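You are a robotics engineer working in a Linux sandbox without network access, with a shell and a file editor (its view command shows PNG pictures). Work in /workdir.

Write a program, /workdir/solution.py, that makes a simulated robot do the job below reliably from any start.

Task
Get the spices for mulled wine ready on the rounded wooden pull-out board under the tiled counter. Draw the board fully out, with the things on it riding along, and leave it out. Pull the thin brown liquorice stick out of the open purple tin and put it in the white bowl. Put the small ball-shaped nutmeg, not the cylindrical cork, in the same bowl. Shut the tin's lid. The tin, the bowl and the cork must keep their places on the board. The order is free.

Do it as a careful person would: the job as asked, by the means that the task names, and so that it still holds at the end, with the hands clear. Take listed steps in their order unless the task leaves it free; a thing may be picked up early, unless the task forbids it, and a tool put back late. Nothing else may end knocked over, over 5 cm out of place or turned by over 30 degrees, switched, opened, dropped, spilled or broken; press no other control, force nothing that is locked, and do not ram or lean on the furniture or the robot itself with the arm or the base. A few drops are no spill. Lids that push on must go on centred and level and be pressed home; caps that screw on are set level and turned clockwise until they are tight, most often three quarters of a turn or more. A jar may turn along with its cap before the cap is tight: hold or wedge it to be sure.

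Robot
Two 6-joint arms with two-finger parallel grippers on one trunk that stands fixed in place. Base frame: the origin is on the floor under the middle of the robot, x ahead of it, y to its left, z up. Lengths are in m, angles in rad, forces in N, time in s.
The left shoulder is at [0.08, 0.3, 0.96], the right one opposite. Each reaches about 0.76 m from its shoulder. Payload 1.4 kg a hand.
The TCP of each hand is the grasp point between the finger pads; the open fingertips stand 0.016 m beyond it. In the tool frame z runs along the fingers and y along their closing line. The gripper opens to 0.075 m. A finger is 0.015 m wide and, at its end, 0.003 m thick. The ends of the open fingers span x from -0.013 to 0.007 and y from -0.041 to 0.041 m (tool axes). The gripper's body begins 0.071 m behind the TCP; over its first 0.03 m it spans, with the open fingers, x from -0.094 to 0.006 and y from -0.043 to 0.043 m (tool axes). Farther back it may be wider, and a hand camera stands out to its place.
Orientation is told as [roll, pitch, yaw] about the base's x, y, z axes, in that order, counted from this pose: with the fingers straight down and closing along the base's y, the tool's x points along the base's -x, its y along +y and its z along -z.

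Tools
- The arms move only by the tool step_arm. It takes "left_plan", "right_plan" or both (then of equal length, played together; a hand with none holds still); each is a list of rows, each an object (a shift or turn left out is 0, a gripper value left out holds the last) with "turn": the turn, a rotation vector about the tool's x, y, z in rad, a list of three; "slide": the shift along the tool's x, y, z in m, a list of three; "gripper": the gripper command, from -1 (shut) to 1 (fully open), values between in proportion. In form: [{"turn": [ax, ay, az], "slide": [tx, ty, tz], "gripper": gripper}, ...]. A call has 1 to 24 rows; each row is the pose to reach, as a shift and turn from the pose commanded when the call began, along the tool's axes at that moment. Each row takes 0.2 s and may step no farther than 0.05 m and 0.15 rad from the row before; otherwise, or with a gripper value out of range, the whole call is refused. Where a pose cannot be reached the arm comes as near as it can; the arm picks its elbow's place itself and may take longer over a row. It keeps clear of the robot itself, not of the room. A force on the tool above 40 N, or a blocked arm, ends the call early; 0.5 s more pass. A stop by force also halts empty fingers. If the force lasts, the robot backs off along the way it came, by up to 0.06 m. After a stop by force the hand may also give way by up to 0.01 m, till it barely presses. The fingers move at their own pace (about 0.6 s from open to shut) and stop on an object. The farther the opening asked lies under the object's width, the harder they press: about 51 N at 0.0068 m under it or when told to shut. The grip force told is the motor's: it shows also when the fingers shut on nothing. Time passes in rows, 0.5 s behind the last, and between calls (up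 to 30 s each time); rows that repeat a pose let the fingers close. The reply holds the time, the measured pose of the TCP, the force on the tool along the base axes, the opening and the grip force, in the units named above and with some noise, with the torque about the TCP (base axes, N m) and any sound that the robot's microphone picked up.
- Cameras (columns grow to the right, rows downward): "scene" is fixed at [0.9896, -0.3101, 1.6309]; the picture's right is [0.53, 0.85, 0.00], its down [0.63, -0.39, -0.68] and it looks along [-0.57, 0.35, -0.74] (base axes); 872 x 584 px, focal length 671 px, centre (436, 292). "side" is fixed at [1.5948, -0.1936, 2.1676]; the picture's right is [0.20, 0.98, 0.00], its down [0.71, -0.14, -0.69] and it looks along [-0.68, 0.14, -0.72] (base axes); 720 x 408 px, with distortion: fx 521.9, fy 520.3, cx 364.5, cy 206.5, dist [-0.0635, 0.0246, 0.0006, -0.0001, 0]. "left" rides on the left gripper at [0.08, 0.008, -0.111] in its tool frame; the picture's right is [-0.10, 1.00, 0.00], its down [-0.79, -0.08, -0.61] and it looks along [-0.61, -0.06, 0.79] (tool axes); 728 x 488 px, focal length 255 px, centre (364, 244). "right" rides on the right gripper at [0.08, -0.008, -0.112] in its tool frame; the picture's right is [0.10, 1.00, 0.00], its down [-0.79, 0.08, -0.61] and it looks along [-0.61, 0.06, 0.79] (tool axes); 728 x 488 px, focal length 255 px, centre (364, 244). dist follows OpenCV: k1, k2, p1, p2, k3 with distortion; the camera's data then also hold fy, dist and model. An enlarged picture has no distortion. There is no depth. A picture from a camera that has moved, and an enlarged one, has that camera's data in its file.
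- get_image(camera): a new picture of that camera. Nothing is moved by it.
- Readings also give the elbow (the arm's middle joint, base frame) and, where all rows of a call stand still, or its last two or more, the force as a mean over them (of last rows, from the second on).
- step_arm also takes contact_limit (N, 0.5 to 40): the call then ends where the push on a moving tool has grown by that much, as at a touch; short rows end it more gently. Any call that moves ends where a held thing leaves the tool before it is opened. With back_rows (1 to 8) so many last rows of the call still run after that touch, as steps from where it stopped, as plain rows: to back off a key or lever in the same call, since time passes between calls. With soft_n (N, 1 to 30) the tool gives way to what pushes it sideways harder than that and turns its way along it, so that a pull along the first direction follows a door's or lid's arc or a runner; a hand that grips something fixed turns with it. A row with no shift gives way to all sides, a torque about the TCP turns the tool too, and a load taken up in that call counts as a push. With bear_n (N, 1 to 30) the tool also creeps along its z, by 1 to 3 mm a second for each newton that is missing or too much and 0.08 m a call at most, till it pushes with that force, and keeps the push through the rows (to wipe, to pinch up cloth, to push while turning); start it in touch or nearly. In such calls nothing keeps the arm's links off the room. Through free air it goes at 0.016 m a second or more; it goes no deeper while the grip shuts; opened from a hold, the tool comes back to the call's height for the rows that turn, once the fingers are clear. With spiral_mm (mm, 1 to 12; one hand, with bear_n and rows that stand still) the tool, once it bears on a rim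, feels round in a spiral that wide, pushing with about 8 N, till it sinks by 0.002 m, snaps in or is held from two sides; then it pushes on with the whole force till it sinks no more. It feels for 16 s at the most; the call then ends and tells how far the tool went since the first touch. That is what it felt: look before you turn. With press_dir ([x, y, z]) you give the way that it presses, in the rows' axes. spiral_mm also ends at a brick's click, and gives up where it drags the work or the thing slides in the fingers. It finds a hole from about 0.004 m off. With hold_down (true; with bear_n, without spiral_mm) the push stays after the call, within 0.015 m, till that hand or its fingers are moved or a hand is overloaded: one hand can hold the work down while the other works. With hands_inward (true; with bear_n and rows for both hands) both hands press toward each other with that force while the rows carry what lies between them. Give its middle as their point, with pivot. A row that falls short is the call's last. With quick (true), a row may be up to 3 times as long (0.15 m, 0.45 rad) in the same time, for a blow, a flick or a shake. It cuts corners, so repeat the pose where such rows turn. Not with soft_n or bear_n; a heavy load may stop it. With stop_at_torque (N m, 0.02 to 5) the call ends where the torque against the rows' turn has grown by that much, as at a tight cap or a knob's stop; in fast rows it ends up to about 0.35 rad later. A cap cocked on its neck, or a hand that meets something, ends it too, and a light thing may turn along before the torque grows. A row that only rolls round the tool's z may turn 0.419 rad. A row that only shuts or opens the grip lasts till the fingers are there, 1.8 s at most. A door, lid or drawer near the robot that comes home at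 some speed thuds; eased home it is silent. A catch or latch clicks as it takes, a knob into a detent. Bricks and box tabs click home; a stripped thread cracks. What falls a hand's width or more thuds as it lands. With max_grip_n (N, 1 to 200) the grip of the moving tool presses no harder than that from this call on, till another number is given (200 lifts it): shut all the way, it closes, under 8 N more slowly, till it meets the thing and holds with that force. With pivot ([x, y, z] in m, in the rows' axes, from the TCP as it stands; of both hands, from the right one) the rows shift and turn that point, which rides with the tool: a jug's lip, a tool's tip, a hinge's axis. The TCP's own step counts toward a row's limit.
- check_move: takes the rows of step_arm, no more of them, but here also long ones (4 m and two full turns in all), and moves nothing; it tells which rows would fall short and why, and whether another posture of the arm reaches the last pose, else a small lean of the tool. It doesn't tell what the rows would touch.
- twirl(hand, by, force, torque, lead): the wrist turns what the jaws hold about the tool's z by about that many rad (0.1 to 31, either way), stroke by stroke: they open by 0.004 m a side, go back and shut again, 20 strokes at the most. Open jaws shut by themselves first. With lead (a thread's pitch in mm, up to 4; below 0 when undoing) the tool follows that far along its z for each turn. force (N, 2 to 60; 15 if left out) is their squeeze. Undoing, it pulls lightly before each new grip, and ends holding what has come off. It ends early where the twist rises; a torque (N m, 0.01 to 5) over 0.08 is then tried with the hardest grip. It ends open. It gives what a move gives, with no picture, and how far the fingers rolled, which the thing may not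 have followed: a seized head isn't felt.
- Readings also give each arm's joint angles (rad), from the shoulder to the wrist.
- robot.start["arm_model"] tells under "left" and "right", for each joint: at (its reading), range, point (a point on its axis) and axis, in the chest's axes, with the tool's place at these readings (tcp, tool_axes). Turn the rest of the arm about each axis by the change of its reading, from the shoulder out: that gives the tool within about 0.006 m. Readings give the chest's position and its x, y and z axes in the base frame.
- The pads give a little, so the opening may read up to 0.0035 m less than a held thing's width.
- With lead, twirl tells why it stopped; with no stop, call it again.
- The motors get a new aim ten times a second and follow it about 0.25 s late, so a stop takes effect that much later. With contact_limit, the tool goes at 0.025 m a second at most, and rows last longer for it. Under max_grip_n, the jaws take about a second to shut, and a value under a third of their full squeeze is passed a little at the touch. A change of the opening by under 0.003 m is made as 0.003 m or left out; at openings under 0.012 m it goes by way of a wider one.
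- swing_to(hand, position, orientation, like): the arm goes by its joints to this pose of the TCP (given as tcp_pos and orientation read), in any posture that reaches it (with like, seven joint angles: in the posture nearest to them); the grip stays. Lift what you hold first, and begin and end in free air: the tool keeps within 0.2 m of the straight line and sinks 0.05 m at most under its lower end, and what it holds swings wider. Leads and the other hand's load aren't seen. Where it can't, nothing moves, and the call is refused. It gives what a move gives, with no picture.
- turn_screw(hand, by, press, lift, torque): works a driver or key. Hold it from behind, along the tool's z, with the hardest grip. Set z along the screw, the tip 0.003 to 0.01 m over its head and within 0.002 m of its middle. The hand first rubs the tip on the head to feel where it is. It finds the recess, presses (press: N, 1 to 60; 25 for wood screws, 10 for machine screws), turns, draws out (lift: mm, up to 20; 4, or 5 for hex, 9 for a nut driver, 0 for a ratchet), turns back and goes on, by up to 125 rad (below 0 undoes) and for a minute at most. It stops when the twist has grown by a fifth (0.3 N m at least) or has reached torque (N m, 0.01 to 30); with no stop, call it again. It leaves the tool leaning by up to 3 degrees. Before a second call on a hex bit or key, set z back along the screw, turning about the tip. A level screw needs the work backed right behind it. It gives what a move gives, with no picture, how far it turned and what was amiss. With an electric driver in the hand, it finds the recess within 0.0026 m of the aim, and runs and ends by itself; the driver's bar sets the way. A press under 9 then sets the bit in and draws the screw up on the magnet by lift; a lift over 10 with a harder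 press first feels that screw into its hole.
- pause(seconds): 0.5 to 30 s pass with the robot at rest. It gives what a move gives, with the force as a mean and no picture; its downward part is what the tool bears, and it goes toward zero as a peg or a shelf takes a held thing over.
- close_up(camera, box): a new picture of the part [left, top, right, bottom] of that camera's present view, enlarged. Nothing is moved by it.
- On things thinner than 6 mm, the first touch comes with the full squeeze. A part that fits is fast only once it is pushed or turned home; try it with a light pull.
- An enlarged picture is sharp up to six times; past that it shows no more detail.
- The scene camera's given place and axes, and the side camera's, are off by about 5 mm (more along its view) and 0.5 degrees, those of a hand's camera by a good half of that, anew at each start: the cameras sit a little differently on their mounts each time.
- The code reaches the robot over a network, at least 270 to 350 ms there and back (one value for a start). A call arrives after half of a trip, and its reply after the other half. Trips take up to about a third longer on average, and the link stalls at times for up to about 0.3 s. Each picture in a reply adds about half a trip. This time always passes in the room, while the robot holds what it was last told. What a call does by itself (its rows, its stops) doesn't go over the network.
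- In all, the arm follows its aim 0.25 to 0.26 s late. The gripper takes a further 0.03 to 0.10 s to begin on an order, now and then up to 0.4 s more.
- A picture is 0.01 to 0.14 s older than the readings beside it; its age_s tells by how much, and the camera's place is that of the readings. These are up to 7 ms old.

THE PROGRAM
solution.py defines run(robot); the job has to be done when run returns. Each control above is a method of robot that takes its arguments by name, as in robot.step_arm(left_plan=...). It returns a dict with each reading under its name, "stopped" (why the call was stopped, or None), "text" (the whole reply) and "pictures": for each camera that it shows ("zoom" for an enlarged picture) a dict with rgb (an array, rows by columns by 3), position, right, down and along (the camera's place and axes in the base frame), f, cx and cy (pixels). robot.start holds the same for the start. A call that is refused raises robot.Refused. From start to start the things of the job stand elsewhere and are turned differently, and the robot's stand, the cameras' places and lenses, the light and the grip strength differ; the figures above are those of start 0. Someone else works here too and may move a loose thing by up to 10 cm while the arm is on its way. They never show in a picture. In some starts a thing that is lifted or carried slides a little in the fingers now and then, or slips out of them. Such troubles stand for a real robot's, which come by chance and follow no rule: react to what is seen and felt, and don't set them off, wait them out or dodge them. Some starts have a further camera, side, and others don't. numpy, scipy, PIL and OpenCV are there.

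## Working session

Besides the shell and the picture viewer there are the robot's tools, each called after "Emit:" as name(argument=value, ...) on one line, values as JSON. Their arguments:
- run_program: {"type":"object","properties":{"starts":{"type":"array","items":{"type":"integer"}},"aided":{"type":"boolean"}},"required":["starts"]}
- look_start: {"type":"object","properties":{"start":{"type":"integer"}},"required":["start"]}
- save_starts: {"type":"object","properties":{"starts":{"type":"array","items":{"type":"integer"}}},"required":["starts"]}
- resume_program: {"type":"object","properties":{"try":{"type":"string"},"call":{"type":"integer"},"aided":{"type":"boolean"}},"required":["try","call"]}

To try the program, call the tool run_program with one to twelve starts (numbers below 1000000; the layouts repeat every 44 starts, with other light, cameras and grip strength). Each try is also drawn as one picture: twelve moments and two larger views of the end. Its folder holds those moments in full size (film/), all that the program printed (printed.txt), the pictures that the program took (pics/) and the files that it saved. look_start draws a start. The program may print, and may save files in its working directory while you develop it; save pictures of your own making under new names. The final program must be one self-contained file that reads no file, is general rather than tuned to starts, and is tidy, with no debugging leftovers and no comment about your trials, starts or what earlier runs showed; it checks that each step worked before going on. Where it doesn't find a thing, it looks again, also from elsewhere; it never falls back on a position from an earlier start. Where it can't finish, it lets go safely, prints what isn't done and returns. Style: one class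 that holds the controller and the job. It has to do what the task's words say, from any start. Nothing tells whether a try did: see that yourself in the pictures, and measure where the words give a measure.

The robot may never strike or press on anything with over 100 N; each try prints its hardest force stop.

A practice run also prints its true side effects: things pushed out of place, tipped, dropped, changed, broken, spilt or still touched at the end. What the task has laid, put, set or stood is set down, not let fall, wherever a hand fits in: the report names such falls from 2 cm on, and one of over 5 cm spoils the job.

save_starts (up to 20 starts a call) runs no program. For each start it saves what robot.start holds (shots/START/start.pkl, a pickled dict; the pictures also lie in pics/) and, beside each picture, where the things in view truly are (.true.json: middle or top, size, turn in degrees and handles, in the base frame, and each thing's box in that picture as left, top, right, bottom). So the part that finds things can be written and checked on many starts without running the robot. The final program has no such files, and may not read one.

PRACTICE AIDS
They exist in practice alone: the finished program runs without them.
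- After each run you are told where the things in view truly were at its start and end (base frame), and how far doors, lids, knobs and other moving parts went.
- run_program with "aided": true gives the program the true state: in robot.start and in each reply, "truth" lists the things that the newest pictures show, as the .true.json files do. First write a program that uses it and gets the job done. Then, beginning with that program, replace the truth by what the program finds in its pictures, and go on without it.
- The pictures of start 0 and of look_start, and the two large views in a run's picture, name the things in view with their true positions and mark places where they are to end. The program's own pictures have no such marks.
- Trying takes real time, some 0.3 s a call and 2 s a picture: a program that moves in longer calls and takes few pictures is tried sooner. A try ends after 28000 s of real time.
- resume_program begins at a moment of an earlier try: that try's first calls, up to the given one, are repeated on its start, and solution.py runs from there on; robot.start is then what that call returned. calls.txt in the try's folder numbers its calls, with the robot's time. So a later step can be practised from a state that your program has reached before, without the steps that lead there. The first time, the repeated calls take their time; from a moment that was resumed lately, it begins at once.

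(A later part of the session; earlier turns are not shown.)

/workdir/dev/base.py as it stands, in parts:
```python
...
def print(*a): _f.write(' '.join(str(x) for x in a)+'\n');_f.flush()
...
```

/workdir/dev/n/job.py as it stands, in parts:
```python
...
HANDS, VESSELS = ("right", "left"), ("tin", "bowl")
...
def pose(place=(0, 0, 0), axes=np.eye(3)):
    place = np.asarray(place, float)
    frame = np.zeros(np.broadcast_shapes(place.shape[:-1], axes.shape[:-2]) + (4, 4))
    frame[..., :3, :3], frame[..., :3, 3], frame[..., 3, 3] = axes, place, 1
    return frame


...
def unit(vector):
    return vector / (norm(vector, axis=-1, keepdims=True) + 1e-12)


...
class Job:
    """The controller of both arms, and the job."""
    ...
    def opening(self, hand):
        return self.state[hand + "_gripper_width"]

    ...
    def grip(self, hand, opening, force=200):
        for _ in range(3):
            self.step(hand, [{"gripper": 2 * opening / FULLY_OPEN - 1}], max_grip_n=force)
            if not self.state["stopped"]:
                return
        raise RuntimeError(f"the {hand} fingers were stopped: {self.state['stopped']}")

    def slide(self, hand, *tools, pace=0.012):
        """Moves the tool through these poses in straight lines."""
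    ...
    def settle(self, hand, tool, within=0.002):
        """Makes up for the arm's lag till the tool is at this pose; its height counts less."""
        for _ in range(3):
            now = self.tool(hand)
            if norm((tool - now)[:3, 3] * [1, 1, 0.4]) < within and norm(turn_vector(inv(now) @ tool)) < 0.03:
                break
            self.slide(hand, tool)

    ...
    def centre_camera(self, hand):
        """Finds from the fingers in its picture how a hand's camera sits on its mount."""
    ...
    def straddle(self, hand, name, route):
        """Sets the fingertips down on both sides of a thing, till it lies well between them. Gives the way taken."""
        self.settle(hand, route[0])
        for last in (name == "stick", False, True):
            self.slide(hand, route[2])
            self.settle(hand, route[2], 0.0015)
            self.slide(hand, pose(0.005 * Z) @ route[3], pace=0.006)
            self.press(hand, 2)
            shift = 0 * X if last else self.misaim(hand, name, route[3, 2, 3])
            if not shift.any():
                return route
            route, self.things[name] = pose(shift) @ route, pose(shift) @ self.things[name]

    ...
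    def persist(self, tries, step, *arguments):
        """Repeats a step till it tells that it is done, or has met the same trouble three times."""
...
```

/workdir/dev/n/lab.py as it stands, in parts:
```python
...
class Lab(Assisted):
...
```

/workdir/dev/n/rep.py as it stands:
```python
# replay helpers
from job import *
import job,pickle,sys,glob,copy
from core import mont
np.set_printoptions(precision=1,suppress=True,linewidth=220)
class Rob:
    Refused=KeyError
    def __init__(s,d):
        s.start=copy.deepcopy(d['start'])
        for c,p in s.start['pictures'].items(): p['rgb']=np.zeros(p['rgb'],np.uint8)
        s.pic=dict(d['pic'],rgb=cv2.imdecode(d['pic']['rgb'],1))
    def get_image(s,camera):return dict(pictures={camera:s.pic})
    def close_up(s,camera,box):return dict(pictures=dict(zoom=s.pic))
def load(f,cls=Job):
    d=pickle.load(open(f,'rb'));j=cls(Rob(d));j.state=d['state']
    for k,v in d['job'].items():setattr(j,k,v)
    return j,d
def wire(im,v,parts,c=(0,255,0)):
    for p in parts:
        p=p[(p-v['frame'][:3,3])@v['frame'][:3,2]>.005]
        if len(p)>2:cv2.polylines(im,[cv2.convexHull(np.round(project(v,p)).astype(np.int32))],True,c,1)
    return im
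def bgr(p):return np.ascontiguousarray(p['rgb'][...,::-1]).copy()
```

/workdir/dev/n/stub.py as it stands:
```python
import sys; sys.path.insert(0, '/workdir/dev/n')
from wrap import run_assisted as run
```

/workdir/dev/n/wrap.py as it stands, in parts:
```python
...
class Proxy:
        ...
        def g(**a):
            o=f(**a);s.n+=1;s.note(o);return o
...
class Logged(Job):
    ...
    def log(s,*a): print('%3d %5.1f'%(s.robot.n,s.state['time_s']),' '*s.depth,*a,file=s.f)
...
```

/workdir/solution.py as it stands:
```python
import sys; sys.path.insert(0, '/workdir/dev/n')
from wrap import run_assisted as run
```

```bash
cd /workdir/dev/n; grep -h -B1 -A2 AIM /workdir/runs/071_start{68,28,33,59}/log.txt | grep 'press\|AIM\|grasp' | cut -c1-130; python3 - <<'E'
s=open('job.py').read()
s=s.replace('''        self.settle(hand, route[0])
        for last in (name == "stick", False, True):
            self.slide(hand, route[2])
''','''        for last in (name == "stick", False, False, True):
            self.settle(hand, route[0])
            self.slide(hand, route[2])
''')
open('job.py','w').write(s)
E
cp job.py job_v17.py
cat > lab2.py <<'E'
# practice only: how well the check on the pads converges; the aim is set off on purpose
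from lab import *
class Lab2(Lab):
    def hover(s,hand,name):
        r=Lab.hover(s,hand,name)
        if name=='nutmeg':
            d=pose(np.r_[unit(r[3,:2,0])*s.g.choice([-.007,-.005,0,.005,.007]),0]);r=d@r;s.things[name]=d@s.things[name];s.log('LAB off',d[:2,3]*1e3)
        return r
    def run(s):
        s.g=np.random.default_rng(int(abs(sum(s.robot.start['left_force']))*1e4))
        for h in HANDS:s.centre_camera(h)
        s.persist(3,s.survey);s.persist(4,s.draw_board);s.persist(3,s.shut_lid)
        for k in range(7):
            if not s.persist(3,s.take):return
            h=s.working;r=s.last;s.slide(h,r[2]);s.slide(h,pose(.003*Z)@r[3],pace=.006);s.settle(h,pose(.003*Z)@r[3],.004);s.log('LAB end','%.1f'%(s.opening(h)*1e3))
            s.grip(h,.046);s.things['nutmeg']=r[3]@s.held[1];s.held=None;s.slide(h,r[0])
    def straddle(s,*a):
        s.last=Job.straddle(s,*a);return s.last
def run(robot):
    j=Lab2(robot)
    try:j.run()
    except Exception:j.log('LAB',traceback.format_exc())
E
sed 's/from wrap import run_assisted as run/from lab2 import run/' stub.py > /workdir/solution.py; cat /workdir/solution.py
```

```text
121 205.6   press 2 d [ 0.2  1.  -5.3] tips 800.3 F [ 0.2 -0.6  4.6]
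122 205.6   AIM#28 right n:0.59 [-5.2  0.6  8.3] shift [2.8 3.7] tilt 21
127 213.7   press 2 d [  0.1   1.2 -17.4] tips 802.2 F [-0.6 -0.1  3.1]
128 213.7   AIM#29 right n:0.58 [8.3 0.3 2.8] shift [-7.4 -6.9] tilt 23
134 222.9   press 2 d [  0.5   0.4 -18.4] tips 799.4 F [-0.5 -0.1  3.7]
125 206.7   press 2 d [ 1.1  1.3 -6. ] tips 798.5 F [0.1 0.2 5.4]
126 206.7   AIM#27 right n:0.60 [-7.4  2.2 10.2] shift [3.6 6.7] tilt 28
130 213.6   press 2 d [ -0.1   1.3 -19.5] tips 798.7 F [-0.5 -0.9  4.2]
131 213.6   AIM#28 right n:0.57 [2.2 0.2 5.1] shift [-0. -0.] tilt 30
132 216.0   grasp miss [-12.1   3.9   8.5] [-0.3 -2.3  0.2]
124 216.0   press 2 d [ 4.2  4.4 -4.9] tips 801.5 F [-1.9 -0.2  4.1]
125 216.0   AIM#27 right n:0.60 [ 7.9 -3.4 -0.8] shift [-11.5  -3.4] tilt 40
130 224.7   press 2 d [  0.    0.7 -20.1] tips 801.0 F [1.3 0.6 3.2]
131 224.7   AIM#28 right n:0.60 [ 2.8 -3.3  3.4] shift [-5.  -3.3] tilt 40
136 233.3   press 2 d [  1.7   1.8 -18.5] tips 801.7 F [0.8 1.5 3.7]
120 213.1   press 2 d [ 0.4 -0.5 -8.3] tips 797.5 F [-1.1  0.2  5.6]
121 213.1   AIM#28 left n:0.60 [-6.2  1.6  8.6] shift [2.8 5.1] tilt 21
125 220.7   press 2 d [  0.6  -0.7 -19.8] tips 797.1 F [-0.8 -0.6  4.7]
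126 220.7   AIM#29 left n:0.60 [-2.1  7.   6.8] shift [-4.2  5.7] tilt 21
132 230.6   press 2 d [  0.4  -1.6 -15.2] tips 797.5 F [ 0.6 -1.2  5. ]
import sys; sys.path.insert(0, '/workdir/dev/n')
from lab2 import run
```

Emit:
run_program(starts=[68,28,33,59,42], aided=true)

```text
start 68: the program ran to its end; ended at 356 s after 229 calls; force stops 0; side effects: none; picture: runs/072_start68/film.png
truly, at the start (base frame, m): pull-out board middle [0.834, 0.179, 0.786], slid to 0.05 (shut 0.0, open 0.2); liquorice root middle [0.59, 0.139, 0.809], turned -45.0 degrees; soup bowl middle [0.658, -0.054, 0.83], turned 37.0 degrees; nutmeg middle [0.534, 0.082, 0.809], turned -97.0 degrees; sweet tin lid middle [0.538, 0.087, 0.918], turned to 110.0 degrees (shut 0.0, open 110.0); sweet tin middle [0.593, 0.142, 0.832], turned 135.0 degrees
truly, at the end (base frame, m): pull-out board middle [0.728, 0.073, 0.786], slid to 0.1997 (shut 0.0, open 0.2); soup bowl middle [0.552, -0.16, 0.83], turned 37.0 degrees; nutmeg middle [0.42, -0.052, 0.809], turned -106.0 degrees; sweet tin lid middle [0.488, 0.037, 0.868], turned to -0.0 degrees (shut 0.0, open 110.0); sweet tin middle [0.488, 0.037, 0.832], turned 135.0 degrees; cork middle [0.678, -0.126, 0.821], turned -45.0 degrees; spark button middle [0.226, 0.841, 0.916], slid to -0.0 (shut 0.0, open 0.004)
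truly, parts that move: pull-out board slides from 0 (shut) to 200 (open) mm: 50 at the start, 50 to 200 on the way, 199.7 at the end; sweet tin lid turns from 0 (shut) to 110 (open) degrees: 110 at the start, -0 to 110 on the way, -0 at the end; spark button slides from 0 (shut) to 4 (open) mm: -0 at the start, -0 to -0 on the way, -0 at the end

start 28: the program ran to its end; ended at 487 s after 316 calls; force stops 0; side effects: none; picture: runs/072_start28/film.png
truly, at the start (base frame, m): pull-out board middle [0.799, 0.215, 0.786], slid to 0.05 (shut 0.0, open 0.2); liquorice root middle [0.54, 0.188, 0.809], turned -45.0 degrees; soup bowl middle [0.579, 0.029, 0.83], turned -45.0 degrees; nutmeg middle [0.485, 0.136, 0.809], turned 132.0 degrees; sweet tin lid middle [0.489, 0.137, 0.918], turned to 110.0 degrees (shut 0.0, open 110.0); sweet tin middle [0.544, 0.192, 0.832], turned 135.0 degrees; cork middle [0.735, 0.029, 0.821], turned -45.0 degrees
truly, at the end (base frame, m): pull-out board middle [0.693, 0.109, 0.786], slid to 0.1997 (shut 0.0, open 0.2); liquorice root middle [0.442, 0.088, 0.809], turned -47.0 degrees; soup bowl middle [0.473, -0.077, 0.83], turned -45.0 degrees; nutmeg middle [0.385, 0.04, 0.809], turned 31.0 degrees; sweet tin lid middle [0.447, 0.093, 0.868], turned to -0.0 degrees (shut 0.0, open 110.0); sweet tin middle [0.447, 0.093, 0.832], turned 132.0 degrees; cork middle [0.629, -0.077, 0.821], turned -45.0 degrees
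truly, parts that move: pull-out board slides from 0 (shut) to 200 (open) mm: 50 at the start, 50 to 200 on the way, 199.7 at the end; sweet tin lid turns from 0 (shut) to 110 (open) degrees: 110 at the start, -0 to 110 on the way, -0 at the end; spark button slides from 0 (shut) to 4 (open) mm: -0 at the start, -0 to -0 on the way, -0 at the end
the left hand doesn't hold the nutmeg

start 33: the program ran to its end; ended at 440 s after 267 calls; force stops 0; side effects: none; picture: runs/072_start33/film.png
truly, at the start (base frame, m): pull-out board middle [0.869, 0.215, 0.786], slid to 0.05 (shut 0.0, open 0.2); liquorice root middle [0.69, 0.109, 0.809], turned -45.0 degrees; soup bowl middle [0.729, -0.05, 0.83], turned -45.0 degrees; nutmeg middle [0.588, 0.174, 0.809], turned -61.0 degrees; sweet tin lid middle [0.639, 0.058, 0.918], turned to 110.0 degrees (shut 0.0, open 110.0); sweet tin middle [0.694, 0.112, 0.832], turned 135.0 degrees
truly, at the end (base frame, m): pull-out board middle [0.764, 0.109, 0.786], slid to 0.1995 (shut 0.0, open 0.2); liquorice root middle [0.592, 0.001, 0.809], turned -42.0 degrees; soup bowl middle [0.624, -0.157, 0.83], turned -47.0 degrees; nutmeg middle [0.468, 0.054, 0.809], turned 15.0 degrees; sweet tin lid middle [0.597, 0.004, 0.868], turned to -0.0 degrees (shut 0.0, open 110.0); sweet tin middle [0.597, 0.004, 0.832], turned 138.0 degrees; cork middle [0.779, -0.156, 0.821], turned -45.0 degrees; spark button middle [0.262, 0.877, 0.916], slid to -0.0 (shut 0.0, open 0.004)
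truly, parts that move: pull-out board slides from 0 (shut) to 200 (open) mm: 50 at the start, 50 to 200 on the way, 199.5 at the end; sweet tin lid turns from 0 (shut) to 110 (open) degrees: 110 at the start, -0 to 110 on the way, -0 at the end; spark button slides from 0 (shut) to 4 (open) mm: -0 at the start, -0 to -0 on the way, -0 at the end
the right hand doesn't hold the nutmeg

start 59: the program ran to its end; ended at 439 s after 261 calls; force stops 0; side effects: none; picture: runs/072_start59/film.png
truly, at the start (base frame, m): pull-out board middle [0.799, 0.215, 0.786], slid to 0.05 (shut 0.0, open 0.2); liquorice root middle [0.553, 0.129, 0.809], turned -45.0 degrees; soup bowl middle [0.592, -0.03, 0.83], turned -45.0 degrees; nutmeg middle [0.448, 0.123, 0.809], turned 109.0 degrees; sweet tin lid middle [0.502, 0.077, 0.918], turned to 110.0 degrees (shut 0.0, open 110.0); sweet tin middle [0.556, 0.132, 0.832], turned 135.0 degrees; cork middle [0.747, -0.03, 0.821], turned -45.0 degrees
truly, at the end (base frame, m): pull-out board middle [0.693, 0.109, 0.786], slid to 0.1998 (shut 0.0, open 0.2); liquorice root middle [0.452, 0.024, 0.809], turned -45.0 degrees; soup bowl middle [0.486, -0.136, 0.83], turned -45.0 degrees; nutmeg middle [0.336, 0.021, 0.809], turned 113.0 degrees; sweet tin lid middle [0.456, 0.027, 0.868], turned to -0.0 degrees (shut 0.0, open 110.0); sweet tin middle [0.456, 0.027, 0.832], turned 135.0 degrees; cork middle [0.641, -0.136, 0.821], turned -45.0 degrees
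truly, parts that move: pull-out board slides from 0 (shut) to 200 (open) mm: 50 at the start, 50 to 200 on the way, 199.8 at the end; sweet tin lid turns from 0 (shut) to 110 (open) degrees: 110 at the start, -0 to 110 on the way, -0 at the end

start 42: the program ran to its end; ended at 360 s after 230 calls; force stops 0; side effects: none; picture: runs/072_start42/film.png
truly, at the start (base frame, m): pull-out board middle [0.693, 0.179, 0.786], slid to 0.05 (shut 0.0, open 0.2); liquorice root middle [0.512, 0.158, 0.809], turned -45.0 degrees; soup bowl middle [0.564, -0.057, 0.83], turned -135.0 degrees; nutmeg middle [0.436, 0.06, 0.809], turned 31.0 degrees; sweet tin lid middle [0.461, 0.107, 0.918], turned to 110.0 degrees (shut 0.0, open 110.0); sweet tin middle [0.515, 0.162, 0.832], turned 135.0 degrees; cork middle [0.706, -0.001, 0.821], turned -45.0 degrees
truly, at the end (base frame, m): pull-out board middle [0.587, 0.073, 0.786], slid to 0.1997 (shut 0.0, open 0.2); liquorice root middle [0.406, 0.052, 0.809], turned -45.0 degrees; soup bowl middle [0.458, -0.162, 0.83], turned -135.0 degrees; nutmeg middle [0.316, -0.053, 0.809], turned 18.0 degrees; sweet tin lid middle [0.41, 0.056, 0.868], turned to -0.0 degrees (shut 0.0, open 110.0); sweet tin middle [0.41, 0.056, 0.832], turned 135.0 degrees; cork middle [0.601, -0.107, 0.821], turned -45.0 degrees
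truly, parts that move: pull-out board slides from 0 (shut) to 200 (open) mm: 50 at the start, 50 to 200 on the way, 199.7 at the end; sweet tin lid turns from 0 (shut) to 110 (open) degrees: 110 at the start, -0 to 110 on the way, -0 at the end
```

```bash
cd /workdir/dev/n; cat > l2.py <<'E'
import sys,glob,re
for f in sorted(glob.glob('/workdir/runs/'+sys.argv[1]+'/log.txt')):
    o=[f.split('/')[-2]]
    for l in open(f):
        t=l[10:].strip()
        if t.startswith('LAB off'):o.append('|')
        elif t.startswith('AIM'):
            m=re.match(r'AIM#(\d+) (\w)\w+ n:(\S+) \[(.*?)\] shift \[(.*?)\] tilt (\d+)',t);p=[float(x) for x in m[4].split()]
            o.append('%.0f,%.0f'%(p[0],p[1])+('(s%s #%s)'%(m[3],m[1]) if float(m[3])<.53 else '')+('>' if any(float(x) for x in m[5].split()) else ' t'+m[6]))
        elif t.startswith('PRINT'):o.append('MISS@'+l[:3])
        elif t.startswith('Trace'):o.append(t)
    print(*o)
E
python3 l2.py '072_*'
```

```text
072_start28 | -5,0> -0,2 t28 MISS@103 | -2,0 t28 | -9,3> 1,-5 t34 | -9,1> -2,-1 t34 | -10,-1> -1,-1 t34 | 3,1> 0,1 t28 | -10,-0> 3,3> -5,-1> | -12,-1> -2,0 t21
072_start33 | 6,-2> -0,-1 t39 | 7,-3> -4,2 t28 MISS@126 | 0,-2 t34 | -3,-3 t39 | 11,-5> -1,2 t29 | -4,-3 t28 | 2,-3 t28 | 5,-2> -0,0 t28
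072_start42 | -3,-2 t21 | 3,-4> 1,0 t21 | -5,-3> -3,2 t20 | 0,-3 t21 | -9,-1> -2,-2 t21 | -12,-4> 0,-0 t21 | 1,-2 t21
072_start59 | -13,4> -1,2 t21 | -4,3 t21 | -13,3> -3,2 t21 | -13,1> -2,4 t21 | -10,4> -4,-0 t21 | -0,6> 1,-3 t21 | -7,-0> -0,-1 t21
072_start68 | -1,-0 t29 | -1,2 t21 | -6,2> 0,0 t21 | -2,3 t21 | -6,2> -0,-1 t21 | 1,4 t22 | 4,1> -0,1 t21
```

```bash
cd /workdir/runs; awk '$1>=88 && $1<=112' 072_start28/log.txt | grep -v 'plan \|travel\|look#' | cut -c1-170; echo; awk '$1>=108 && $1<=135' 072_start33/log.txt | grep -v 'plan \|travel\|look#' | cut -c1-170; ls 072_start28/pics | wc -l; sed -n 100,105p 072_start28/calls.txt | cut -c1-200
```

```text
 92 145.6   press 2 d [ 0.3 -0.3 -3.5] tips 801.3 F [ 1.2 -1.8  5.6]
 93 145.6   AIM#20 left n:0.60 [-4.9  0.2  8.9] shift [3.  3.3] tilt 28
101 158.2   press 2 d [-0.   0.2 -8.8] tips 801.1 F [ 0.3 -0.8  4.5]
102 158.2   AIM#21 left n:0.60 [-0.3  1.7  6.4] shift [-0.  0.] tilt 28
103 161.2   grip left 0.000 -> 0.0000 F [-0.3 -1.6  4.6]
103 161.2   grasp miss [ 2.  -1.3 -2.3] [ 0.1 -0.1  0.5]
103 161.2  PRINT the left hand doesn't hold the nutmeg
103 161.2  > back_off
104 162.4   grip left 0.020 -> 0.0200 F [-1.8 -0.5  3.4]
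105 164.2  > locate nutmeg
109 171.5     rec nutmeg NO tin:0.01 boa:0.26  
110 171.5     rec nutmeg NO tin:-0.09 boa:0.41  

110 183.5     rec nutmeg board nearn:0.60 nearc:0.00 tin:0.04 bow:0.00 boa:0.60 nearc:0.00 err [-4. -2.  1.] 
110 183.5   LAB off [-0.  0.]
116 193.3   press 2 d [ 0.7  0.7 -3.9] tips 803.0 F [3.1 4.1 4.9]
117 193.3   AIM#23 right n:0.60 [ 6.9 -3.2  2.5] shift [-9.  -3.2] tilt 28
124 205.3   press 2 d [ 1.3  1.6 -1.3] tips 803.3 F [-1.7  0.2  4.7]
125 205.3   AIM#24 right n:0.60 [-3.7  2.4  8.2] shift [0. 0.] tilt 28
126 208.9   grip right 0.000 -> 0.0000 F [1.3 1.7 4.8]
126 208.9   grasp miss [ 3.2 -1.8 -5.1] [-0.5 -1.   0. ]
126 208.9  PRINT the right hand doesn't hold the nutmeg
126 208.9  > back_off
127 210.2   grip right 0.020 -> 0.0199 F [-0.6  0.   3.6]
128 212.0  > locate nutmeg
132 219.9     rec nutmeg NO tin:-0.13 bow:-0.35 boa:0.19  
133 219.9     rec nutmeg NO tin:0.00 bow:-0.31 boa:0.11  
118
100 155.4 s step_arm
101 158.2 s step_arm
102 158.4 s get_image
103 161.2 s step_arm
104 162.4 s step_arm
105 164.2 s step_arm
```

```bash
cd /workdir/dev/n; OMP_NUM_THREADS=1 python3 - <<'E'
from w10 import *
ims=[]
for run,k in [('072_start28',21),('072_start33',24)]:
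    for v in range(k-2,k+4):
        d=pickle.load(open('/workdir/runs/%s/v%03d.pkl'%(run,v),'rb')) if 0 else None
    import os
    print(run,sorted(os.listdir('/workdir/runs/'+run))[:12])
    for l in open('/workdir/runs/%s/log.txt'%run):
        n=int(l[:3])
        if 'rec nutmeg' in l and ({'072_start28':80,'072_start33':105}[run]<n<{'072_start28':125,'072_start33':150}[run]):print(l.strip()[:130])
E
ls /workdir/runs/072_start28/pics | sed -n 28,44p | tr '\n' ' '; ls /workdir/runs/072_start33/pics | grep png | sed -n 24,36p | tr '\n' ' '
```

```text
072_start28 ['calls.txt', 'film', 'film.png', 'log.txt', 'pics', 'printed.txt', 'solution.py']
85 135.3     rec nutmeg board nearn:0.50 nearc:0.00 tin:0.07 boa:0.50 nearc:0.00 err [-3. -5.  1.]
109 171.5     rec nutmeg NO tin:0.01 boa:0.26
110 171.5     rec nutmeg NO tin:-0.09 boa:0.41
114 178.8     rec nutmeg NO tin:0.00 boa:0.40
117 182.7     rec nutmeg NO tin:0.00 boa:0.40
120 187.6     rec nutmeg NO tin:0.00 boa:0.40
072_start33 ['calls.txt', 'film', 'film.png', 'log.txt', 'pics', 'printed.txt', 'solution.py']
106 176.1     rec nutmeg board nearn:0.59 nearc:0.00 tin:0.00 bow:0.00 boa:0.60 nearc:0.00 err [-7. -4.  1.]
110 183.5     rec nutmeg board nearn:0.60 nearc:0.00 tin:0.04 bow:0.00 boa:0.60 nearc:0.00 err [-4. -2.  1.]
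132 219.9     rec nutmeg NO tin:-0.13 bow:-0.35 boa:0.19
133 219.9     rec nutmeg NO tin:0.00 bow:-0.31 boa:0.11
136 226.6     rec nutmeg board tin:0.07 bow:0.00 boa:0.59 nearc:0.06 err [-6. -9.  1.]
140 234.8     rec nutmeg board nearn:0.59 nearc:0.00 tin:0.00 bow:0.00 boa:0.59 nearc:0.00 err [-9. -4.  1.]
021_right.png 022_right.json 022_right.png 064_zoom.json 064_zoom.png 069_zoom.json 069_zoom.png 076_right.json 076_right.png 093_zoom.json 093_zoom.png 094_zoom.json 094_zoom.png 098_left.json 098_left.png 100_left.json 100_left.png 122_right.png 132_right.png 137_right.png 145_right.png 154_right.png 162_zoom.png 163_zoom.png 166_right.png 171_right.png 182_right.png 191_right.png 195_right.png 202_right.png 
```

```bash
cd /workdir/runs; ls 072_start28/pics | grep png | sed -n 18,32p | tr '\n' ' '; echo; ls 072_start33/pics | grep png | sed -n 19,33p | tr '\n' ' '; echo; grep -n 'get_image\|close_up' 072_start28/calls.txt | sed -n 16,28p | tr '\n' ' '; echo;  grep 'get_image\|close_up' 072_start33/calls.txt | sed -n 19,30p | tr '\n' ' '
```

```text
076_right.png 093_zoom.png 094_zoom.png 098_left.png 100_left.png 105_left.png 114_left.png 124_left.png 133_zoom.png 134_zoom.png 138_right.png 142_right.png 145_right.png 152_left.png 158_left.png 
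094_zoom.png 095_zoom.png 100_right.png 104_right.png 113_right.png 122_right.png 132_right.png 137_right.png 145_right.png 154_right.png 162_zoom.png 163_zoom.png 166_right.png 171_right.png 182_right.png 
76:76 118.7 s close_up 79:79 125.9 s get_image 81:81 128.5 s get_image 85:85 135.6 s get_image 93:93 145.9 s get_image 102:102 158.4 s get_image 109:109 171.8 s close_up 110:110 172.5 s close_up 114:114 179.1 s get_image 117:117 183.0 s get_image 120:120 187.8 s get_image 126:126 199.4 s get_image 131:131 209.6 s get_image 
90 150.2 s get_image 98 162.6 s get_image 106 176.5 s get_image 110 183.8 s get_image 117 193.7 s get_image 125 205.6 s get_image 132 220.3 s close_up 133 221.0 s close_up 136 226.9 s get_image 140 235.2 s get_image 150 248.7 s get_image 158 262.3 s get_image 
```

```bash
cd /workdir/runs; python3 - <<'E'
import cv2,numpy as np
def L(f,box=None,h=300):
    im=cv2.imread(f)
    if box: im=im[box[1]:box[3],box[0]:box[2]]
    return cv2.resize(im,(400,h))
a=[L('072_start28/pics/124_left.png',(204,100,524,340)),L('072_start28/pics/134_zoom.png'),L('072_start28/pics/138_right.png')]
b=[L('072_start33/pics/154_right.png',(204,100,524,340)),L('072_start33/pics/163_zoom.png'),L('072_start33/pics/166_right.png')]
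cv2.imwrite('/workdir/dev/a.png',np.vstack([np.hstack(a),np.hstack(b)]))
E
```

```text
(no output)
```

View /workdir/dev/a.png

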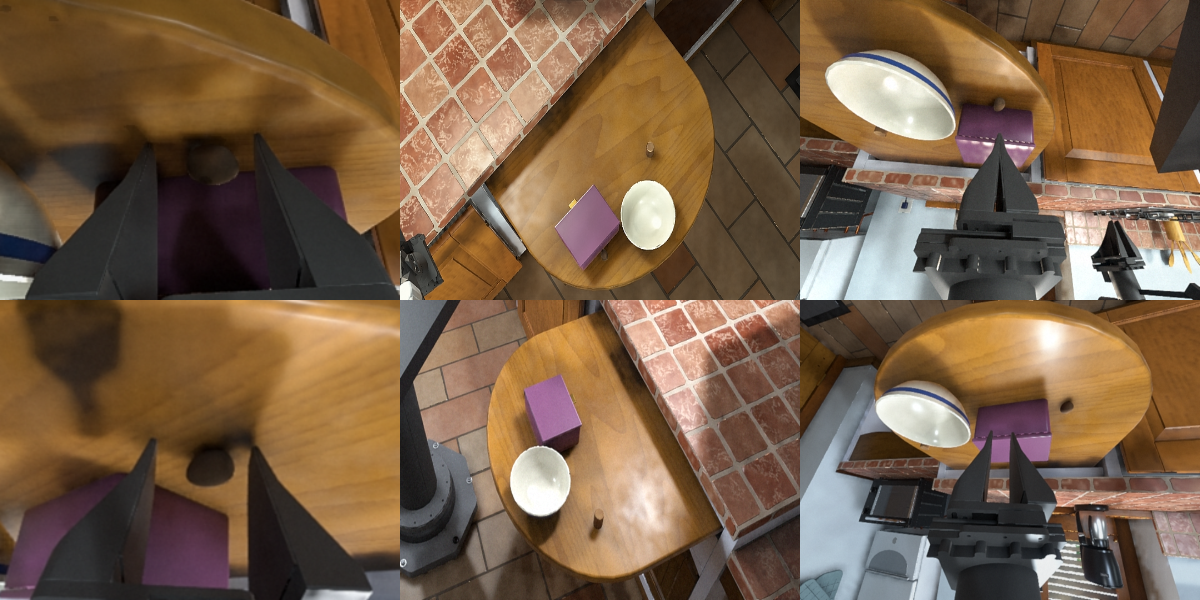

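```bash
cd /workdir/dev/n; OMP_NUM_THREADS=1 python3 - <<'E'
import pickle,numpy as np
np.set_printoptions(precision=1,suppress=True,linewidth=200)
R=pickle.load(open('w7.pkl','rb'))
for r in R:
    o=r[11]
    if 'FELL' in r[10] or np.ptp(o)>.9:print('%.1f'%r[0],r[1],r[2],'ang',r[9],r[10][:4],o[:12])
E
```

```text
-14.0 t310 29 ang 75 FELL [0.]
-12.7 t310 84 ang 60 FELL [0.]
-11.3 t313 44 ang 40 FELL [0.]
-9.0 t313 96 ang 50 FELL [0.]
6.8 t324 41 ang 90 FELL [0. 0.]
6.9 t310 61 ang 30 FELL [18.3 18.3 18.2 18.2  0. ]
7.1 t310 21 ang 50 FELL [0.]
7.5 t310 41 ang 0 FELL [16.9 16.9 16.9 16.9 16.9 16.9  0. ]
9.0 t319 86 ang 75 FELL [0.]
9.9 t174 88 ang 75 FELL [0. 0.]
10.2 t319 26 ang 75 FELL [0.]
11.2 t174 20 ang 30 FELL [0.]
11.8 t313 56 ang 60 FELL [0.]
12.1 t324 57 ang 0 FELL [0.]
12.9 t174 64 ang 30 FELL [0.]
```

```bash
cd /workdir/dev/n; cp job.py job_v17.py; cp job.py /workdir/solution.py; awk 'length>120' job.py; grep -n 'open(\|pickle\|truth\|import ' job.py; grep -n '#' job.py | cut -c1-150; python3 - <<'E'
import ast,re
s=open('job.py').read();t=ast.parse(s)
names=[n.name for n in ast.walk(t) if isinstance(n,ast.FunctionDef)]+[x.id for n in t.body if isinstance(n,ast.Assign) for tg in n.targets for x in ast.walk(tg) if isinstance(x,ast.Name)]
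print('unused:',[n for n in names if len(re.findall(r'\b%s\b'%n,s))<2])
E
sed -n '/def misaim/,/def pick/p' job.py
```

```text
7:from itertools import product
9:import cv2
10:import numpy as np
11:from numpy.linalg import inv, norm
12:from scipy.ndimage import map_coordinates
13:from scipy.spatial import ConvexHull
14:from scipy.spatial.transform import Rotation
25:# Sections through the hand, in tool axes: z, least x, greatest x, and the thickness or the half width.
35:# The furniture and the vessels. Their frames lie in the board's top, with x toward the board's front.
46:# The loose things as capsules along their frame's x: half length and radius; then the opening that takes them.
53:# The ways in which a surface may outshine a brown thing on it, as weights of log red, green and blue.
55:# The evidence that a thing needs on each surface, and how much less will do where it is known to lie.
241:        self.laid = {}  # For each thing that has been lifted: where it was then set down, if it was.
248:    # Kinematics
296:    # The models of the room and of the arms
380:    # Planning
501:    # Motion
623:    # Seeing
970:    # The job
unused: ['__init__']
    def misaim(self, hand, name, height):
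        """The level shift that brings a ball to the pads' middle, if it is clearly seen to lie well off it.

        The fingertips stand beside the ball, which tells the tool's true height. The tin may be right behind it.
        """
        view, tool = self.picture(hand), self.tool(hand)
        frames = pose(grid(*[np.arange(-0.015, 0.016, 0.001)] * 2, [tool[2, 3] - height])) @ self.things[name]
        shades = [view["logs"] @ np.float32(cue) for cue in BACKDROPS["board"] + BACKDROPS["tin"]]
        scores = self.evidence(view, shades, view["clear"], frames, *CAPSULES[name])
        miss = (inv(tool) @ frames[scores > scores.max() - 0.02].mean(0))[:2, 3] - PAD_MIDDLE
        off = scores.max() > NEEDED[name]["tin"] and (np.abs(miss) > PAD_LEEWAY).any()
        return np.append(np.linalg.solve(tool[:2, :2].T, miss), 0) * off

    def straddle(self, hand, name, route):
        """Sets the fingertips down on both sides of a thing, till it lies well between them. Gives the way taken."""
        for last in (name == "stick", False, False, True):
            self.settle(hand, route[0])
            self.slide(hand, route[2])
            self.settle(hand, route[2], 0.0015)
            self.slide(hand, pose(0.005 * Z) @ route[3], pace=0.006)
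            self.press(hand, 2)
            shift = 0 * X if last else self.misaim(hand, name, route[3, 2, 3])
            if not shift.any():
                return route
            route, self.things[name] = pose(shift) @ route, pose(shift) @ self.things[name]

    def pick(self, name):
```

Emit:
run_program(starts=[332,333,334,335,336,337,338,339,340,341,342,343])

```text
start 332: the program ran to its end; ended at 334 s after 195 calls; force stops 0; side effects: none; picture: runs/073_start332/film.png
truly, at the start (base frame, m): pull-out board middle [0.834, 0.179, 0.786], slid to 0.05 (shut 0.0, open 0.2); liquorice root middle [0.59, 0.139, 0.809], turned -45.0 degrees; soup bowl middle [0.658, -0.054, 0.83], turned 37.0 degrees; nutmeg middle [0.534, 0.082, 0.809], turned -97.0 degrees; sweet tin lid middle [0.538, 0.087, 0.918], turned to 110.0 degrees (shut 0.0, open 110.0); sweet tin middle [0.593, 0.142, 0.832], turned 135.0 degrees
truly, at the end (base frame, m): pull-out board middle [0.728, 0.073, 0.786], slid to 0.1999 (shut 0.0, open 0.2); liquorice root middle [0.55, -0.151, 0.818], turned -27.0 degrees; soup bowl middle [0.552, -0.16, 0.83], turned 37.0 degrees; nutmeg middle [0.544, -0.173, 0.813], turned -102.0 degrees; sweet tin lid middle [0.494, 0.042, 0.868], turned to -0.0 degrees (shut 0.0, open 110.0); spark button middle [0.226, 0.841, 0.916], slid to -0.0 (shut 0.0, open 0.004)
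truly, parts that move: pull-out board slides from 0 (shut) to 200 (open) mm: 50 at the start, 50 to 200 on the way, 199.9 at the end; sweet tin lid turns from 0 (shut) to 110 (open) degrees: 110 at the start, -0 to 110 on the way, -0 at the end; spark button slides from 0 (shut) to 4 (open) mm: -0 at the start, -0 to -0 on the way, -0 at the end
Done.

start 333: the program ran to its end; ended at 323 s after 193 calls; force stops 0; side effects: none; picture: runs/073_start333/film.png
truly, at the start (base frame, m): pull-out board middle [0.869, 0.215, 0.786], slid to 0.05 (shut 0.0, open 0.2); liquorice root middle [0.6, 0.199, 0.809], turned -45.0 degrees; soup bowl middle [0.659, 0.007, 0.83], turned -52.0 degrees; nutmeg middle [0.557, 0.113, 0.809], turned 119.0 degrees; sweet tin lid middle [0.548, 0.148, 0.918], turned to 110.0 degrees (shut 0.0, open 110.0); sweet tin middle [0.603, 0.203, 0.832], turned 135.0 degrees
truly, at the end (base frame, m): pull-out board middle [0.763, 0.109, 0.786], slid to 0.1999 (shut 0.0, open 0.2); liquorice root middle [0.559, -0.098, 0.816], turned -23.0 degrees; soup bowl middle [0.553, -0.099, 0.83], turned -52.0 degrees; nutmeg middle [0.57, -0.121, 0.813], turned 21.0 degrees; sweet tin lid middle [0.497, 0.097, 0.868], turned to -0.0 degrees (shut 0.0, open 110.0); sweet tin middle [0.497, 0.097, 0.832], turned 135.0 degrees
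truly, parts that move: pull-out board slides from 0 (shut) to 200 (open) mm: 50 at the start, 50 to 200 on the way, 199.9 at the end; sweet tin lid turns from 0 (shut) to 110 (open) degrees: 110 at the start, -0 to 110 on the way, -0 at the end
Done.

start 334: the program ran to its end; ended at 310 s after 175 calls; force stops 0; side effects: none; picture: runs/073_start334/film.png
truly, at the start (base frame, m): pull-out board middle [0.869, 0.215, 0.786], slid to 0.05 (shut 0.0, open 0.2); liquorice root middle [0.681, 0.118, 0.809], turned -45.0 degrees; soup bowl middle [0.72, -0.041, 0.83], turned -45.0 degrees; nutmeg middle [0.591, 0.064, 0.809], turned -132.0 degrees; sweet tin lid middle [0.63, 0.067, 0.918], turned to 110.0 degrees (shut 0.0, open 110.0); sweet tin middle [0.684, 0.122, 0.832], turned 135.0 degrees
truly, at the end (base frame, m): pull-out board middle [0.763, 0.109, 0.786], slid to 0.1999 (shut 0.0, open 0.2); liquorice root middle [0.609, -0.146, 0.816], turned -177.0 degrees; soup bowl middle [0.614, -0.147, 0.83], turned -45.0 degrees; nutmeg middle [0.63, -0.129, 0.813], turned -157.0 degrees; sweet tin lid middle [0.583, 0.015, 0.868], turned to -0.0 degrees (shut 0.0, open 110.0)
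truly, parts that move: pull-out board slides from 0 (shut) to 200 (open) mm: 50 at the start, 50 to 200 on the way, 199.9 at the end; sweet tin lid turns from 0 (shut) to 110 (open) degrees: 110 at the start, -0 to 110 on the way, -0 at the end
Done.

start 335: the program ran to its end; ended at 329 s after 194 calls; force stops 0; side effects: none; picture: runs/073_start335/film.png
truly, at the start (base frame, m): pull-out board middle [0.869, 0.144, 0.786], slid to 0.05 (shut 0.0, open 0.2); liquorice root middle [0.712, 0.016, 0.809], turned -45.0 degrees; soup bowl middle [0.751, -0.143, 0.83], turned -45.0 degrees; nutmeg middle [0.583, 0.019, 0.809], turned 109.0 degrees; sweet tin lid middle [0.661, -0.035, 0.918], turned to 110.0 degrees (shut 0.0, open 110.0); sweet tin middle [0.716, 0.02, 0.832], turned 135.0 degrees
truly, at the end (base frame, m): pull-out board middle [0.763, 0.038, 0.786], slid to 0.1999 (shut 0.0, open 0.2); liquorice root middle [0.645, -0.235, 0.82], turned 8.0 degrees; soup bowl middle [0.645, -0.249, 0.83], turned -45.0 degrees; nutmeg middle [0.643, -0.253, 0.813], turned 114.0 degrees; sweet tin lid middle [0.609, -0.085, 0.868], turned to -0.0 degrees (shut 0.0, open 110.0); spark button middle [0.262, 0.806, 0.916], slid to -0.0 (shut 0.0, open 0.004)
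truly, parts that move: pull-out board slides from 0 (shut) to 200 (open) mm: 50 at the start, 50 to 200 on the way, 199.9 at the end; sweet tin lid turns from 0 (shut) to 110 (open) degrees: 110 at the start, -0 to 110 on the way, -0 at the end; spark button slides from 0 (shut) to 4 (open) mm: -0 at the start, -0 to -0 on the way, -0 at the end
Done.

start 336: the program ran to its end; ended at 259 s after 154 calls; force stops 0; side effects: none; picture: runs/073_start336/film.png
truly, at the start (base frame, m): pull-out board middle [0.799, 0.215, 0.786], slid to 0.05 (shut 0.0, open 0.2); liquorice root middle [0.54, 0.188, 0.809], turned -45.0 degrees; soup bowl middle [0.579, 0.029, 0.83], turned -45.0 degrees; nutmeg middle [0.485, 0.136, 0.809], turned 132.0 degrees; sweet tin lid middle [0.489, 0.137, 0.918], turned to 110.0 degrees (shut 0.0, open 110.0); sweet tin middle [0.544, 0.192, 0.832], turned 135.0 degrees; cork middle [0.735, 0.029, 0.821], turned -45.0 degrees
truly, at the end (base frame, m): pull-out board middle [0.693, 0.109, 0.786], slid to 0.2 (shut 0.0, open 0.2); liquorice root middle [0.467, -0.078, 0.816], turned -12.0 degrees; soup bowl middle [0.473, -0.077, 0.83], turned -45.0 degrees; nutmeg middle [0.476, -0.057, 0.813], turned 123.0 degrees; sweet tin lid middle [0.442, 0.088, 0.868], turned to -0.0 degrees (shut 0.0, open 110.0); sweet tin middle [0.442, 0.088, 0.832], turned 135.0 degrees; spark button middle [0.191, 0.877, 0.916], slid to -0.0 (shut 0.0, open 0.004)
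truly, parts that move: pull-out board slides from 0 (shut) to 200 (open) mm: 50 at the start, 50 to 200 on the way, 200 at the end; sweet tin lid turns from 0 (shut) to 110 (open) degrees: 110 at the start, -0 to 110 on the way, -0 at the end; spark button slides from 0 (shut) to 4 (open) mm: -0 at the start, -0 to -0 on the way, -0 at the end
Done.

start 337: the program ran to its end; ended at 292 s after 171 calls; force stops 0; side effects: none; picture: runs/073_start337/film.png
truly, at the start (base frame, m): pull-out board middle [0.834, 0.179, 0.786], slid to 0.05 (shut 0.0, open 0.2); liquorice root middle [0.677, 0.052, 0.809], turned -45.0 degrees; soup bowl middle [0.716, -0.107, 0.83], turned -45.0 degrees; nutmeg middle [0.502, 0.068, 0.809], turned 62.0 degrees; sweet tin lid middle [0.625, 0.0, 0.918], turned to 110.0 degrees (shut 0.0, open 110.0); sweet tin middle [0.68, 0.055, 0.832], turned 135.0 degrees
truly, at the end (base frame, m): pull-out board middle [0.728, 0.073, 0.786], slid to 0.1999 (shut 0.0, open 0.2); liquorice root middle [0.611, -0.22, 0.818], turned -32.0 degrees; soup bowl middle [0.61, -0.214, 0.83], turned -45.0 degrees; nutmeg middle [0.63, -0.211, 0.813], turned 62.0 degrees; sweet tin lid middle [0.576, -0.051, 0.868], turned to -0.0 degrees (shut 0.0, open 110.0); spark button middle [0.226, 0.841, 0.916], slid to -0.0 (shut 0.0, open 0.004)
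truly, parts that move: pull-out board slides from 0 (shut) to 200 (open) mm: 50 at the start, 50 to 200 on the way, 199.9 at the end; sweet tin lid turns from 0 (shut) to 110 (open) degrees: 110 at the start, -0 to 110 on the way, -0 at the end; spark button slides from 0 (shut) to 4 (open) mm: -0 at the start, -0 to -0 on the way, -0 at the end
Done.

start 338: the program ran to its end; ended at 366 s after 219 calls; force stops 0; side effects: none; picture: runs/073_start338/film.png
truly, at the start (base frame, m): pull-out board middle [0.869, 0.215, 0.786], slid to 0.05 (shut 0.0, open 0.2); liquorice root middle [0.599, 0.2, 0.809], turned -45.0 degrees; soup bowl middle [0.669, 0.014, 0.83], turned -55.0 degrees; nutmeg middle [0.57, 0.089, 0.809], turned 72.0 degrees; sweet tin lid middle [0.548, 0.149, 0.918], turned to 110.0 degrees (shut 0.0, open 110.0); sweet tin middle [0.602, 0.204, 0.832], turned 135.0 degrees
truly, at the end (base frame, m): pull-out board middle [0.763, 0.109, 0.786], slid to 0.1999 (shut 0.0, open 0.2); liquorice root middle [0.558, -0.099, 0.818], turned -36.0 degrees; soup bowl middle [0.559, -0.086, 0.83], turned -46.0 degrees; nutmeg middle [0.589, -0.09, 0.813], turned 56.0 degrees; sweet tin lid middle [0.499, 0.099, 0.868], turned to -0.0 degrees (shut 0.0, open 110.0); sweet tin middle [0.499, 0.099, 0.832], turned 135.0 degrees; spark button middle [0.262, 0.877, 0.916], slid to -0.0 (shut 0.0, open 0.004)
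truly, parts that move: pull-out board slides from 0 (shut) to 200 (open) mm: 50 at the start, 50 to 200 on the way, 199.9 at the end; sweet tin lid turns from 0 (shut) to 110 (open) degrees: 110 at the start, -0 to 110 on the way, -0 at the end; spark button slides from 0 (shut) to 4 (open) mm: -0 at the start, -0 to -0 on the way, -0 at the end
Done.

start 339: the program ran to its end; ended at 337 s after 198 calls; force stops 0; side effects: none; picture: runs/073_start339/film.png
truly, at the start (base frame, m): pull-out board middle [0.905, 0.179, 0.786], slid to 0.05 (shut 0.0, open 0.2); liquorice root middle [0.741, 0.058, 0.809], turned -45.0 degrees; soup bowl middle [0.78, -0.101, 0.83], turned -45.0 degrees; nutmeg middle [0.564, 0.101, 0.809], turned -149.0 degrees; sweet tin lid middle [0.69, 0.007, 0.918], turned to 110.0 degrees (shut 0.0, open 110.0); sweet tin middle [0.745, 0.062, 0.832], turned 135.0 degrees
truly, at the end (base frame, m): pull-out board middle [0.799, 0.073, 0.786], slid to 0.1999 (shut 0.0, open 0.2); liquorice root middle [0.675, -0.213, 0.819], turned -37.0 degrees; soup bowl middle [0.674, -0.207, 0.83], turned -45.0 degrees; nutmeg middle [0.694, -0.206, 0.813], turned -162.0 degrees; sweet tin lid middle [0.639, -0.044, 0.868], turned to -0.0 degrees (shut 0.0, open 110.0); spark button middle [0.297, 0.841, 0.916], slid to -0.0 (shut 0.0, open 0.004)
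truly, parts that move: pull-out board slides from 0 (shut) to 200 (open) mm: 50 at the start, 50 to 200 on the way, 199.9 at the end; sweet tin lid turns from 0 (shut) to 110 (open) degrees: 110 at the start, -0 to 110 on the way, -0 at the end; spark button slides from 0 (shut) to 4 (open) mm: -0 at the start, -0 to -0 on the way, -0 at the end
Done.

start 340: the program ran to its end; ended at 322 s after 189 calls; force stops 0; side effects: none; picture: runs/073_start340/film.png
truly, at the start (base frame, m): pull-out board middle [0.869, 0.144, 0.786], slid to 0.05 (shut 0.0, open 0.2); liquorice root middle [0.696, 0.033, 0.809], turned -45.0 degrees; soup bowl middle [0.735, -0.127, 0.83], turned -45.0 degrees; nutmeg middle [0.591, -0.002, 0.809], turned 174.0 degrees; sweet tin lid middle [0.644, -0.019, 0.918], turned to 110.0 degrees (shut 0.0, open 110.0); sweet tin middle [0.699, 0.036, 0.832], turned 135.0 degrees
truly, at the end (base frame, m): pull-out board middle [0.763, 0.038, 0.786], slid to 0.1999 (shut 0.0, open 0.2); liquorice root middle [0.621, -0.237, 0.817], turned -18.0 degrees; soup bowl middle [0.629, -0.233, 0.83], turned -45.0 degrees; nutmeg middle [0.643, -0.223, 0.813], turned 145.0 degrees; sweet tin lid middle [0.593, -0.069, 0.868], turned to -0.0 degrees (shut 0.0, open 110.0); spark button middle [0.262, 0.806, 0.916], slid to -0.0 (shut 0.0, open 0.004); small burner knob middle [0.33, 0.874, 0.917], turned to 0.0 degrees (shut 0.0, open 160.0)
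truly, parts that move: pull-out board slides from 0 (shut) to 200 (open) mm: 50 at the start, 50 to 200 on the way, 199.9 at the end; sweet tin lid turns from 0 (shut) to 110 (open) degrees: 110 at the start, -0 to 110 on the way, -0 at the end; spark button slides from 0 (shut) to 4 (open) mm: -0 at the start, -0 to -0 on the way, -0 at the end; small burner knob turns from 0 (shut) to 160 (open) degrees: 0 at the start, 0 to 0 on the way, 0 at the end
Done.

start 341: the program ran to its end; ended at 339 s after 204 calls; force stops 0; side effects: none; picture: runs/073_start341/film.png
truly, at the start (base frame, m): pull-out board middle [0.869, 0.215, 0.786], slid to 0.05 (shut 0.0, open 0.2); liquorice root middle [0.69, 0.109, 0.809], turned -45.0 degrees; soup bowl middle [0.729, -0.05, 0.83], turned -45.0 degrees; nutmeg middle [0.588, 0.174, 0.809], turned -61.0 degrees; sweet tin lid middle [0.639, 0.058, 0.918], turned to 110.0 degrees (shut 0.0, open 110.0); sweet tin middle [0.694, 0.112, 0.832], turned 135.0 degrees
truly, at the end (base frame, m): pull-out board middle [0.763, 0.109, 0.786], slid to 0.1999 (shut 0.0, open 0.2); liquorice root middle [0.627, -0.157, 0.819], turned -126.0 degrees; soup bowl middle [0.623, -0.156, 0.83], turned -45.0 degrees; nutmeg middle [0.648, -0.157, 0.813], turned -58.0 degrees; sweet tin lid middle [0.593, 0.006, 0.868], turned to -0.0 degrees (shut 0.0, open 110.0); spark button middle [0.262, 0.877, 0.916], slid to -0.0 (shut 0.0, open 0.004)
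truly, parts that move: pull-out board slides from 0 (shut) to 200 (open) mm: 50 at the start, 50 to 200 on the way, 199.9 at the end; sweet tin lid turns from 0 (shut) to 110 (open) degrees: 110 at the start, -0 to 110 on the way, -0 at the end; spark button slides from 0 (shut) to 4 (open) mm: -0 at the start, -0 to -0 on the way, -0 at the end
Done.

start 342: the program ran to its end; ended at 385 s after 208 calls; force stops 0; side effects: none; picture: runs/073_start342/film.png
truly, at the start (base frame, m): pull-out board middle [0.905, 0.179, 0.786], slid to 0.05 (shut 0.0, open 0.2); liquorice root middle [0.659, 0.14, 0.809], turned -45.0 degrees; soup bowl middle [0.752, -0.081, 0.83], turned -128.0 degrees; nutmeg middle [0.588, 0.061, 0.809], turned 39.0 degrees; sweet tin lid middle [0.608, 0.089, 0.918], turned to 110.0 degrees (shut 0.0, open 110.0); sweet tin middle [0.663, 0.144, 0.832], turned 135.0 degrees
truly, at the end (base frame, m): pull-out board middle [0.799, 0.073, 0.786], slid to 0.1999 (shut 0.0, open 0.2); liquorice root middle [0.637, -0.184, 0.816], turned 31.0 degrees; soup bowl middle [0.646, -0.187, 0.83], turned -128.0 degrees; nutmeg middle [0.671, -0.189, 0.813], turned -9.0 degrees; sweet tin lid middle [0.559, 0.039, 0.868], turned to -0.0 degrees (shut 0.0, open 110.0); spark button middle [0.297, 0.841, 0.916], slid to -0.0 (shut 0.0, open 0.004)
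truly, parts that move: pull-out board slides from 0 (shut) to 200 (open) mm: 50 at the start, 50 to 200 on the way, 199.9 at the end; sweet tin lid turns from 0 (shut) to 110 (open) degrees: 110 at the start, -0 to 110 on the way, -0 at the end; spark button slides from 0 (shut) to 4 (open) mm: -0 at the start, -0 to -0 on the way, -0 at the end
Done.

start 343: the program ran to its end; ended at 245 s after 148 calls; force stops 0; side effects: none; picture: runs/073_start343/film.png
truly, at the start (base frame, m): pull-out board middle [0.834, 0.179, 0.786], slid to 0.05 (shut 0.0, open 0.2); liquorice root middle [0.552, 0.176, 0.809], turned -45.0 degrees; soup bowl middle [0.593, -0.019, 0.83], turned 39.0 degrees; nutmeg middle [0.51, 0.073, 0.809], turned -135.0 degrees; sweet tin lid middle [0.501, 0.125, 0.918], turned to 110.0 degrees (shut 0.0, open 110.0); sweet tin middle [0.556, 0.18, 0.832], turned 135.0 degrees
truly, at the end (base frame, m): pull-out board middle [0.728, 0.073, 0.786], slid to 0.1999 (shut 0.0, open 0.2); liquorice root middle [0.493, -0.121, 0.816], turned -15.0 degrees; soup bowl middle [0.487, -0.125, 0.83], turned 39.0 degrees; nutmeg middle [0.481, -0.142, 0.813], turned -134.0 degrees; sweet tin lid middle [0.453, 0.075, 0.868], turned to -0.0 degrees (shut 0.0, open 110.0); spark button middle [0.226, 0.841, 0.916], slid to -0.0 (shut 0.0, open 0.004); sweet tin middle [0.453, 0.075, 0.832], turned 135.0 degrees
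truly, parts that move: pull-out board slides from 0 (shut) to 200 (open) mm: 50 at the start, 50 to 200 on the way, 199.9 at the end; sweet tin lid turns from 0 (shut) to 110 (open) degrees: 110 at the start, -0 to 110 on the way, -0 at the end; spark button slides from 0 (shut) to 4 (open) mm: -0 at the start, -0 to -0 on the way, -0 at the end
Done.
```

```bash
cmp /workdir/solution.py /workdir/dev/n/job_v17.py && echo "solution.py = v17"
```

```text
solution.py = v17
```

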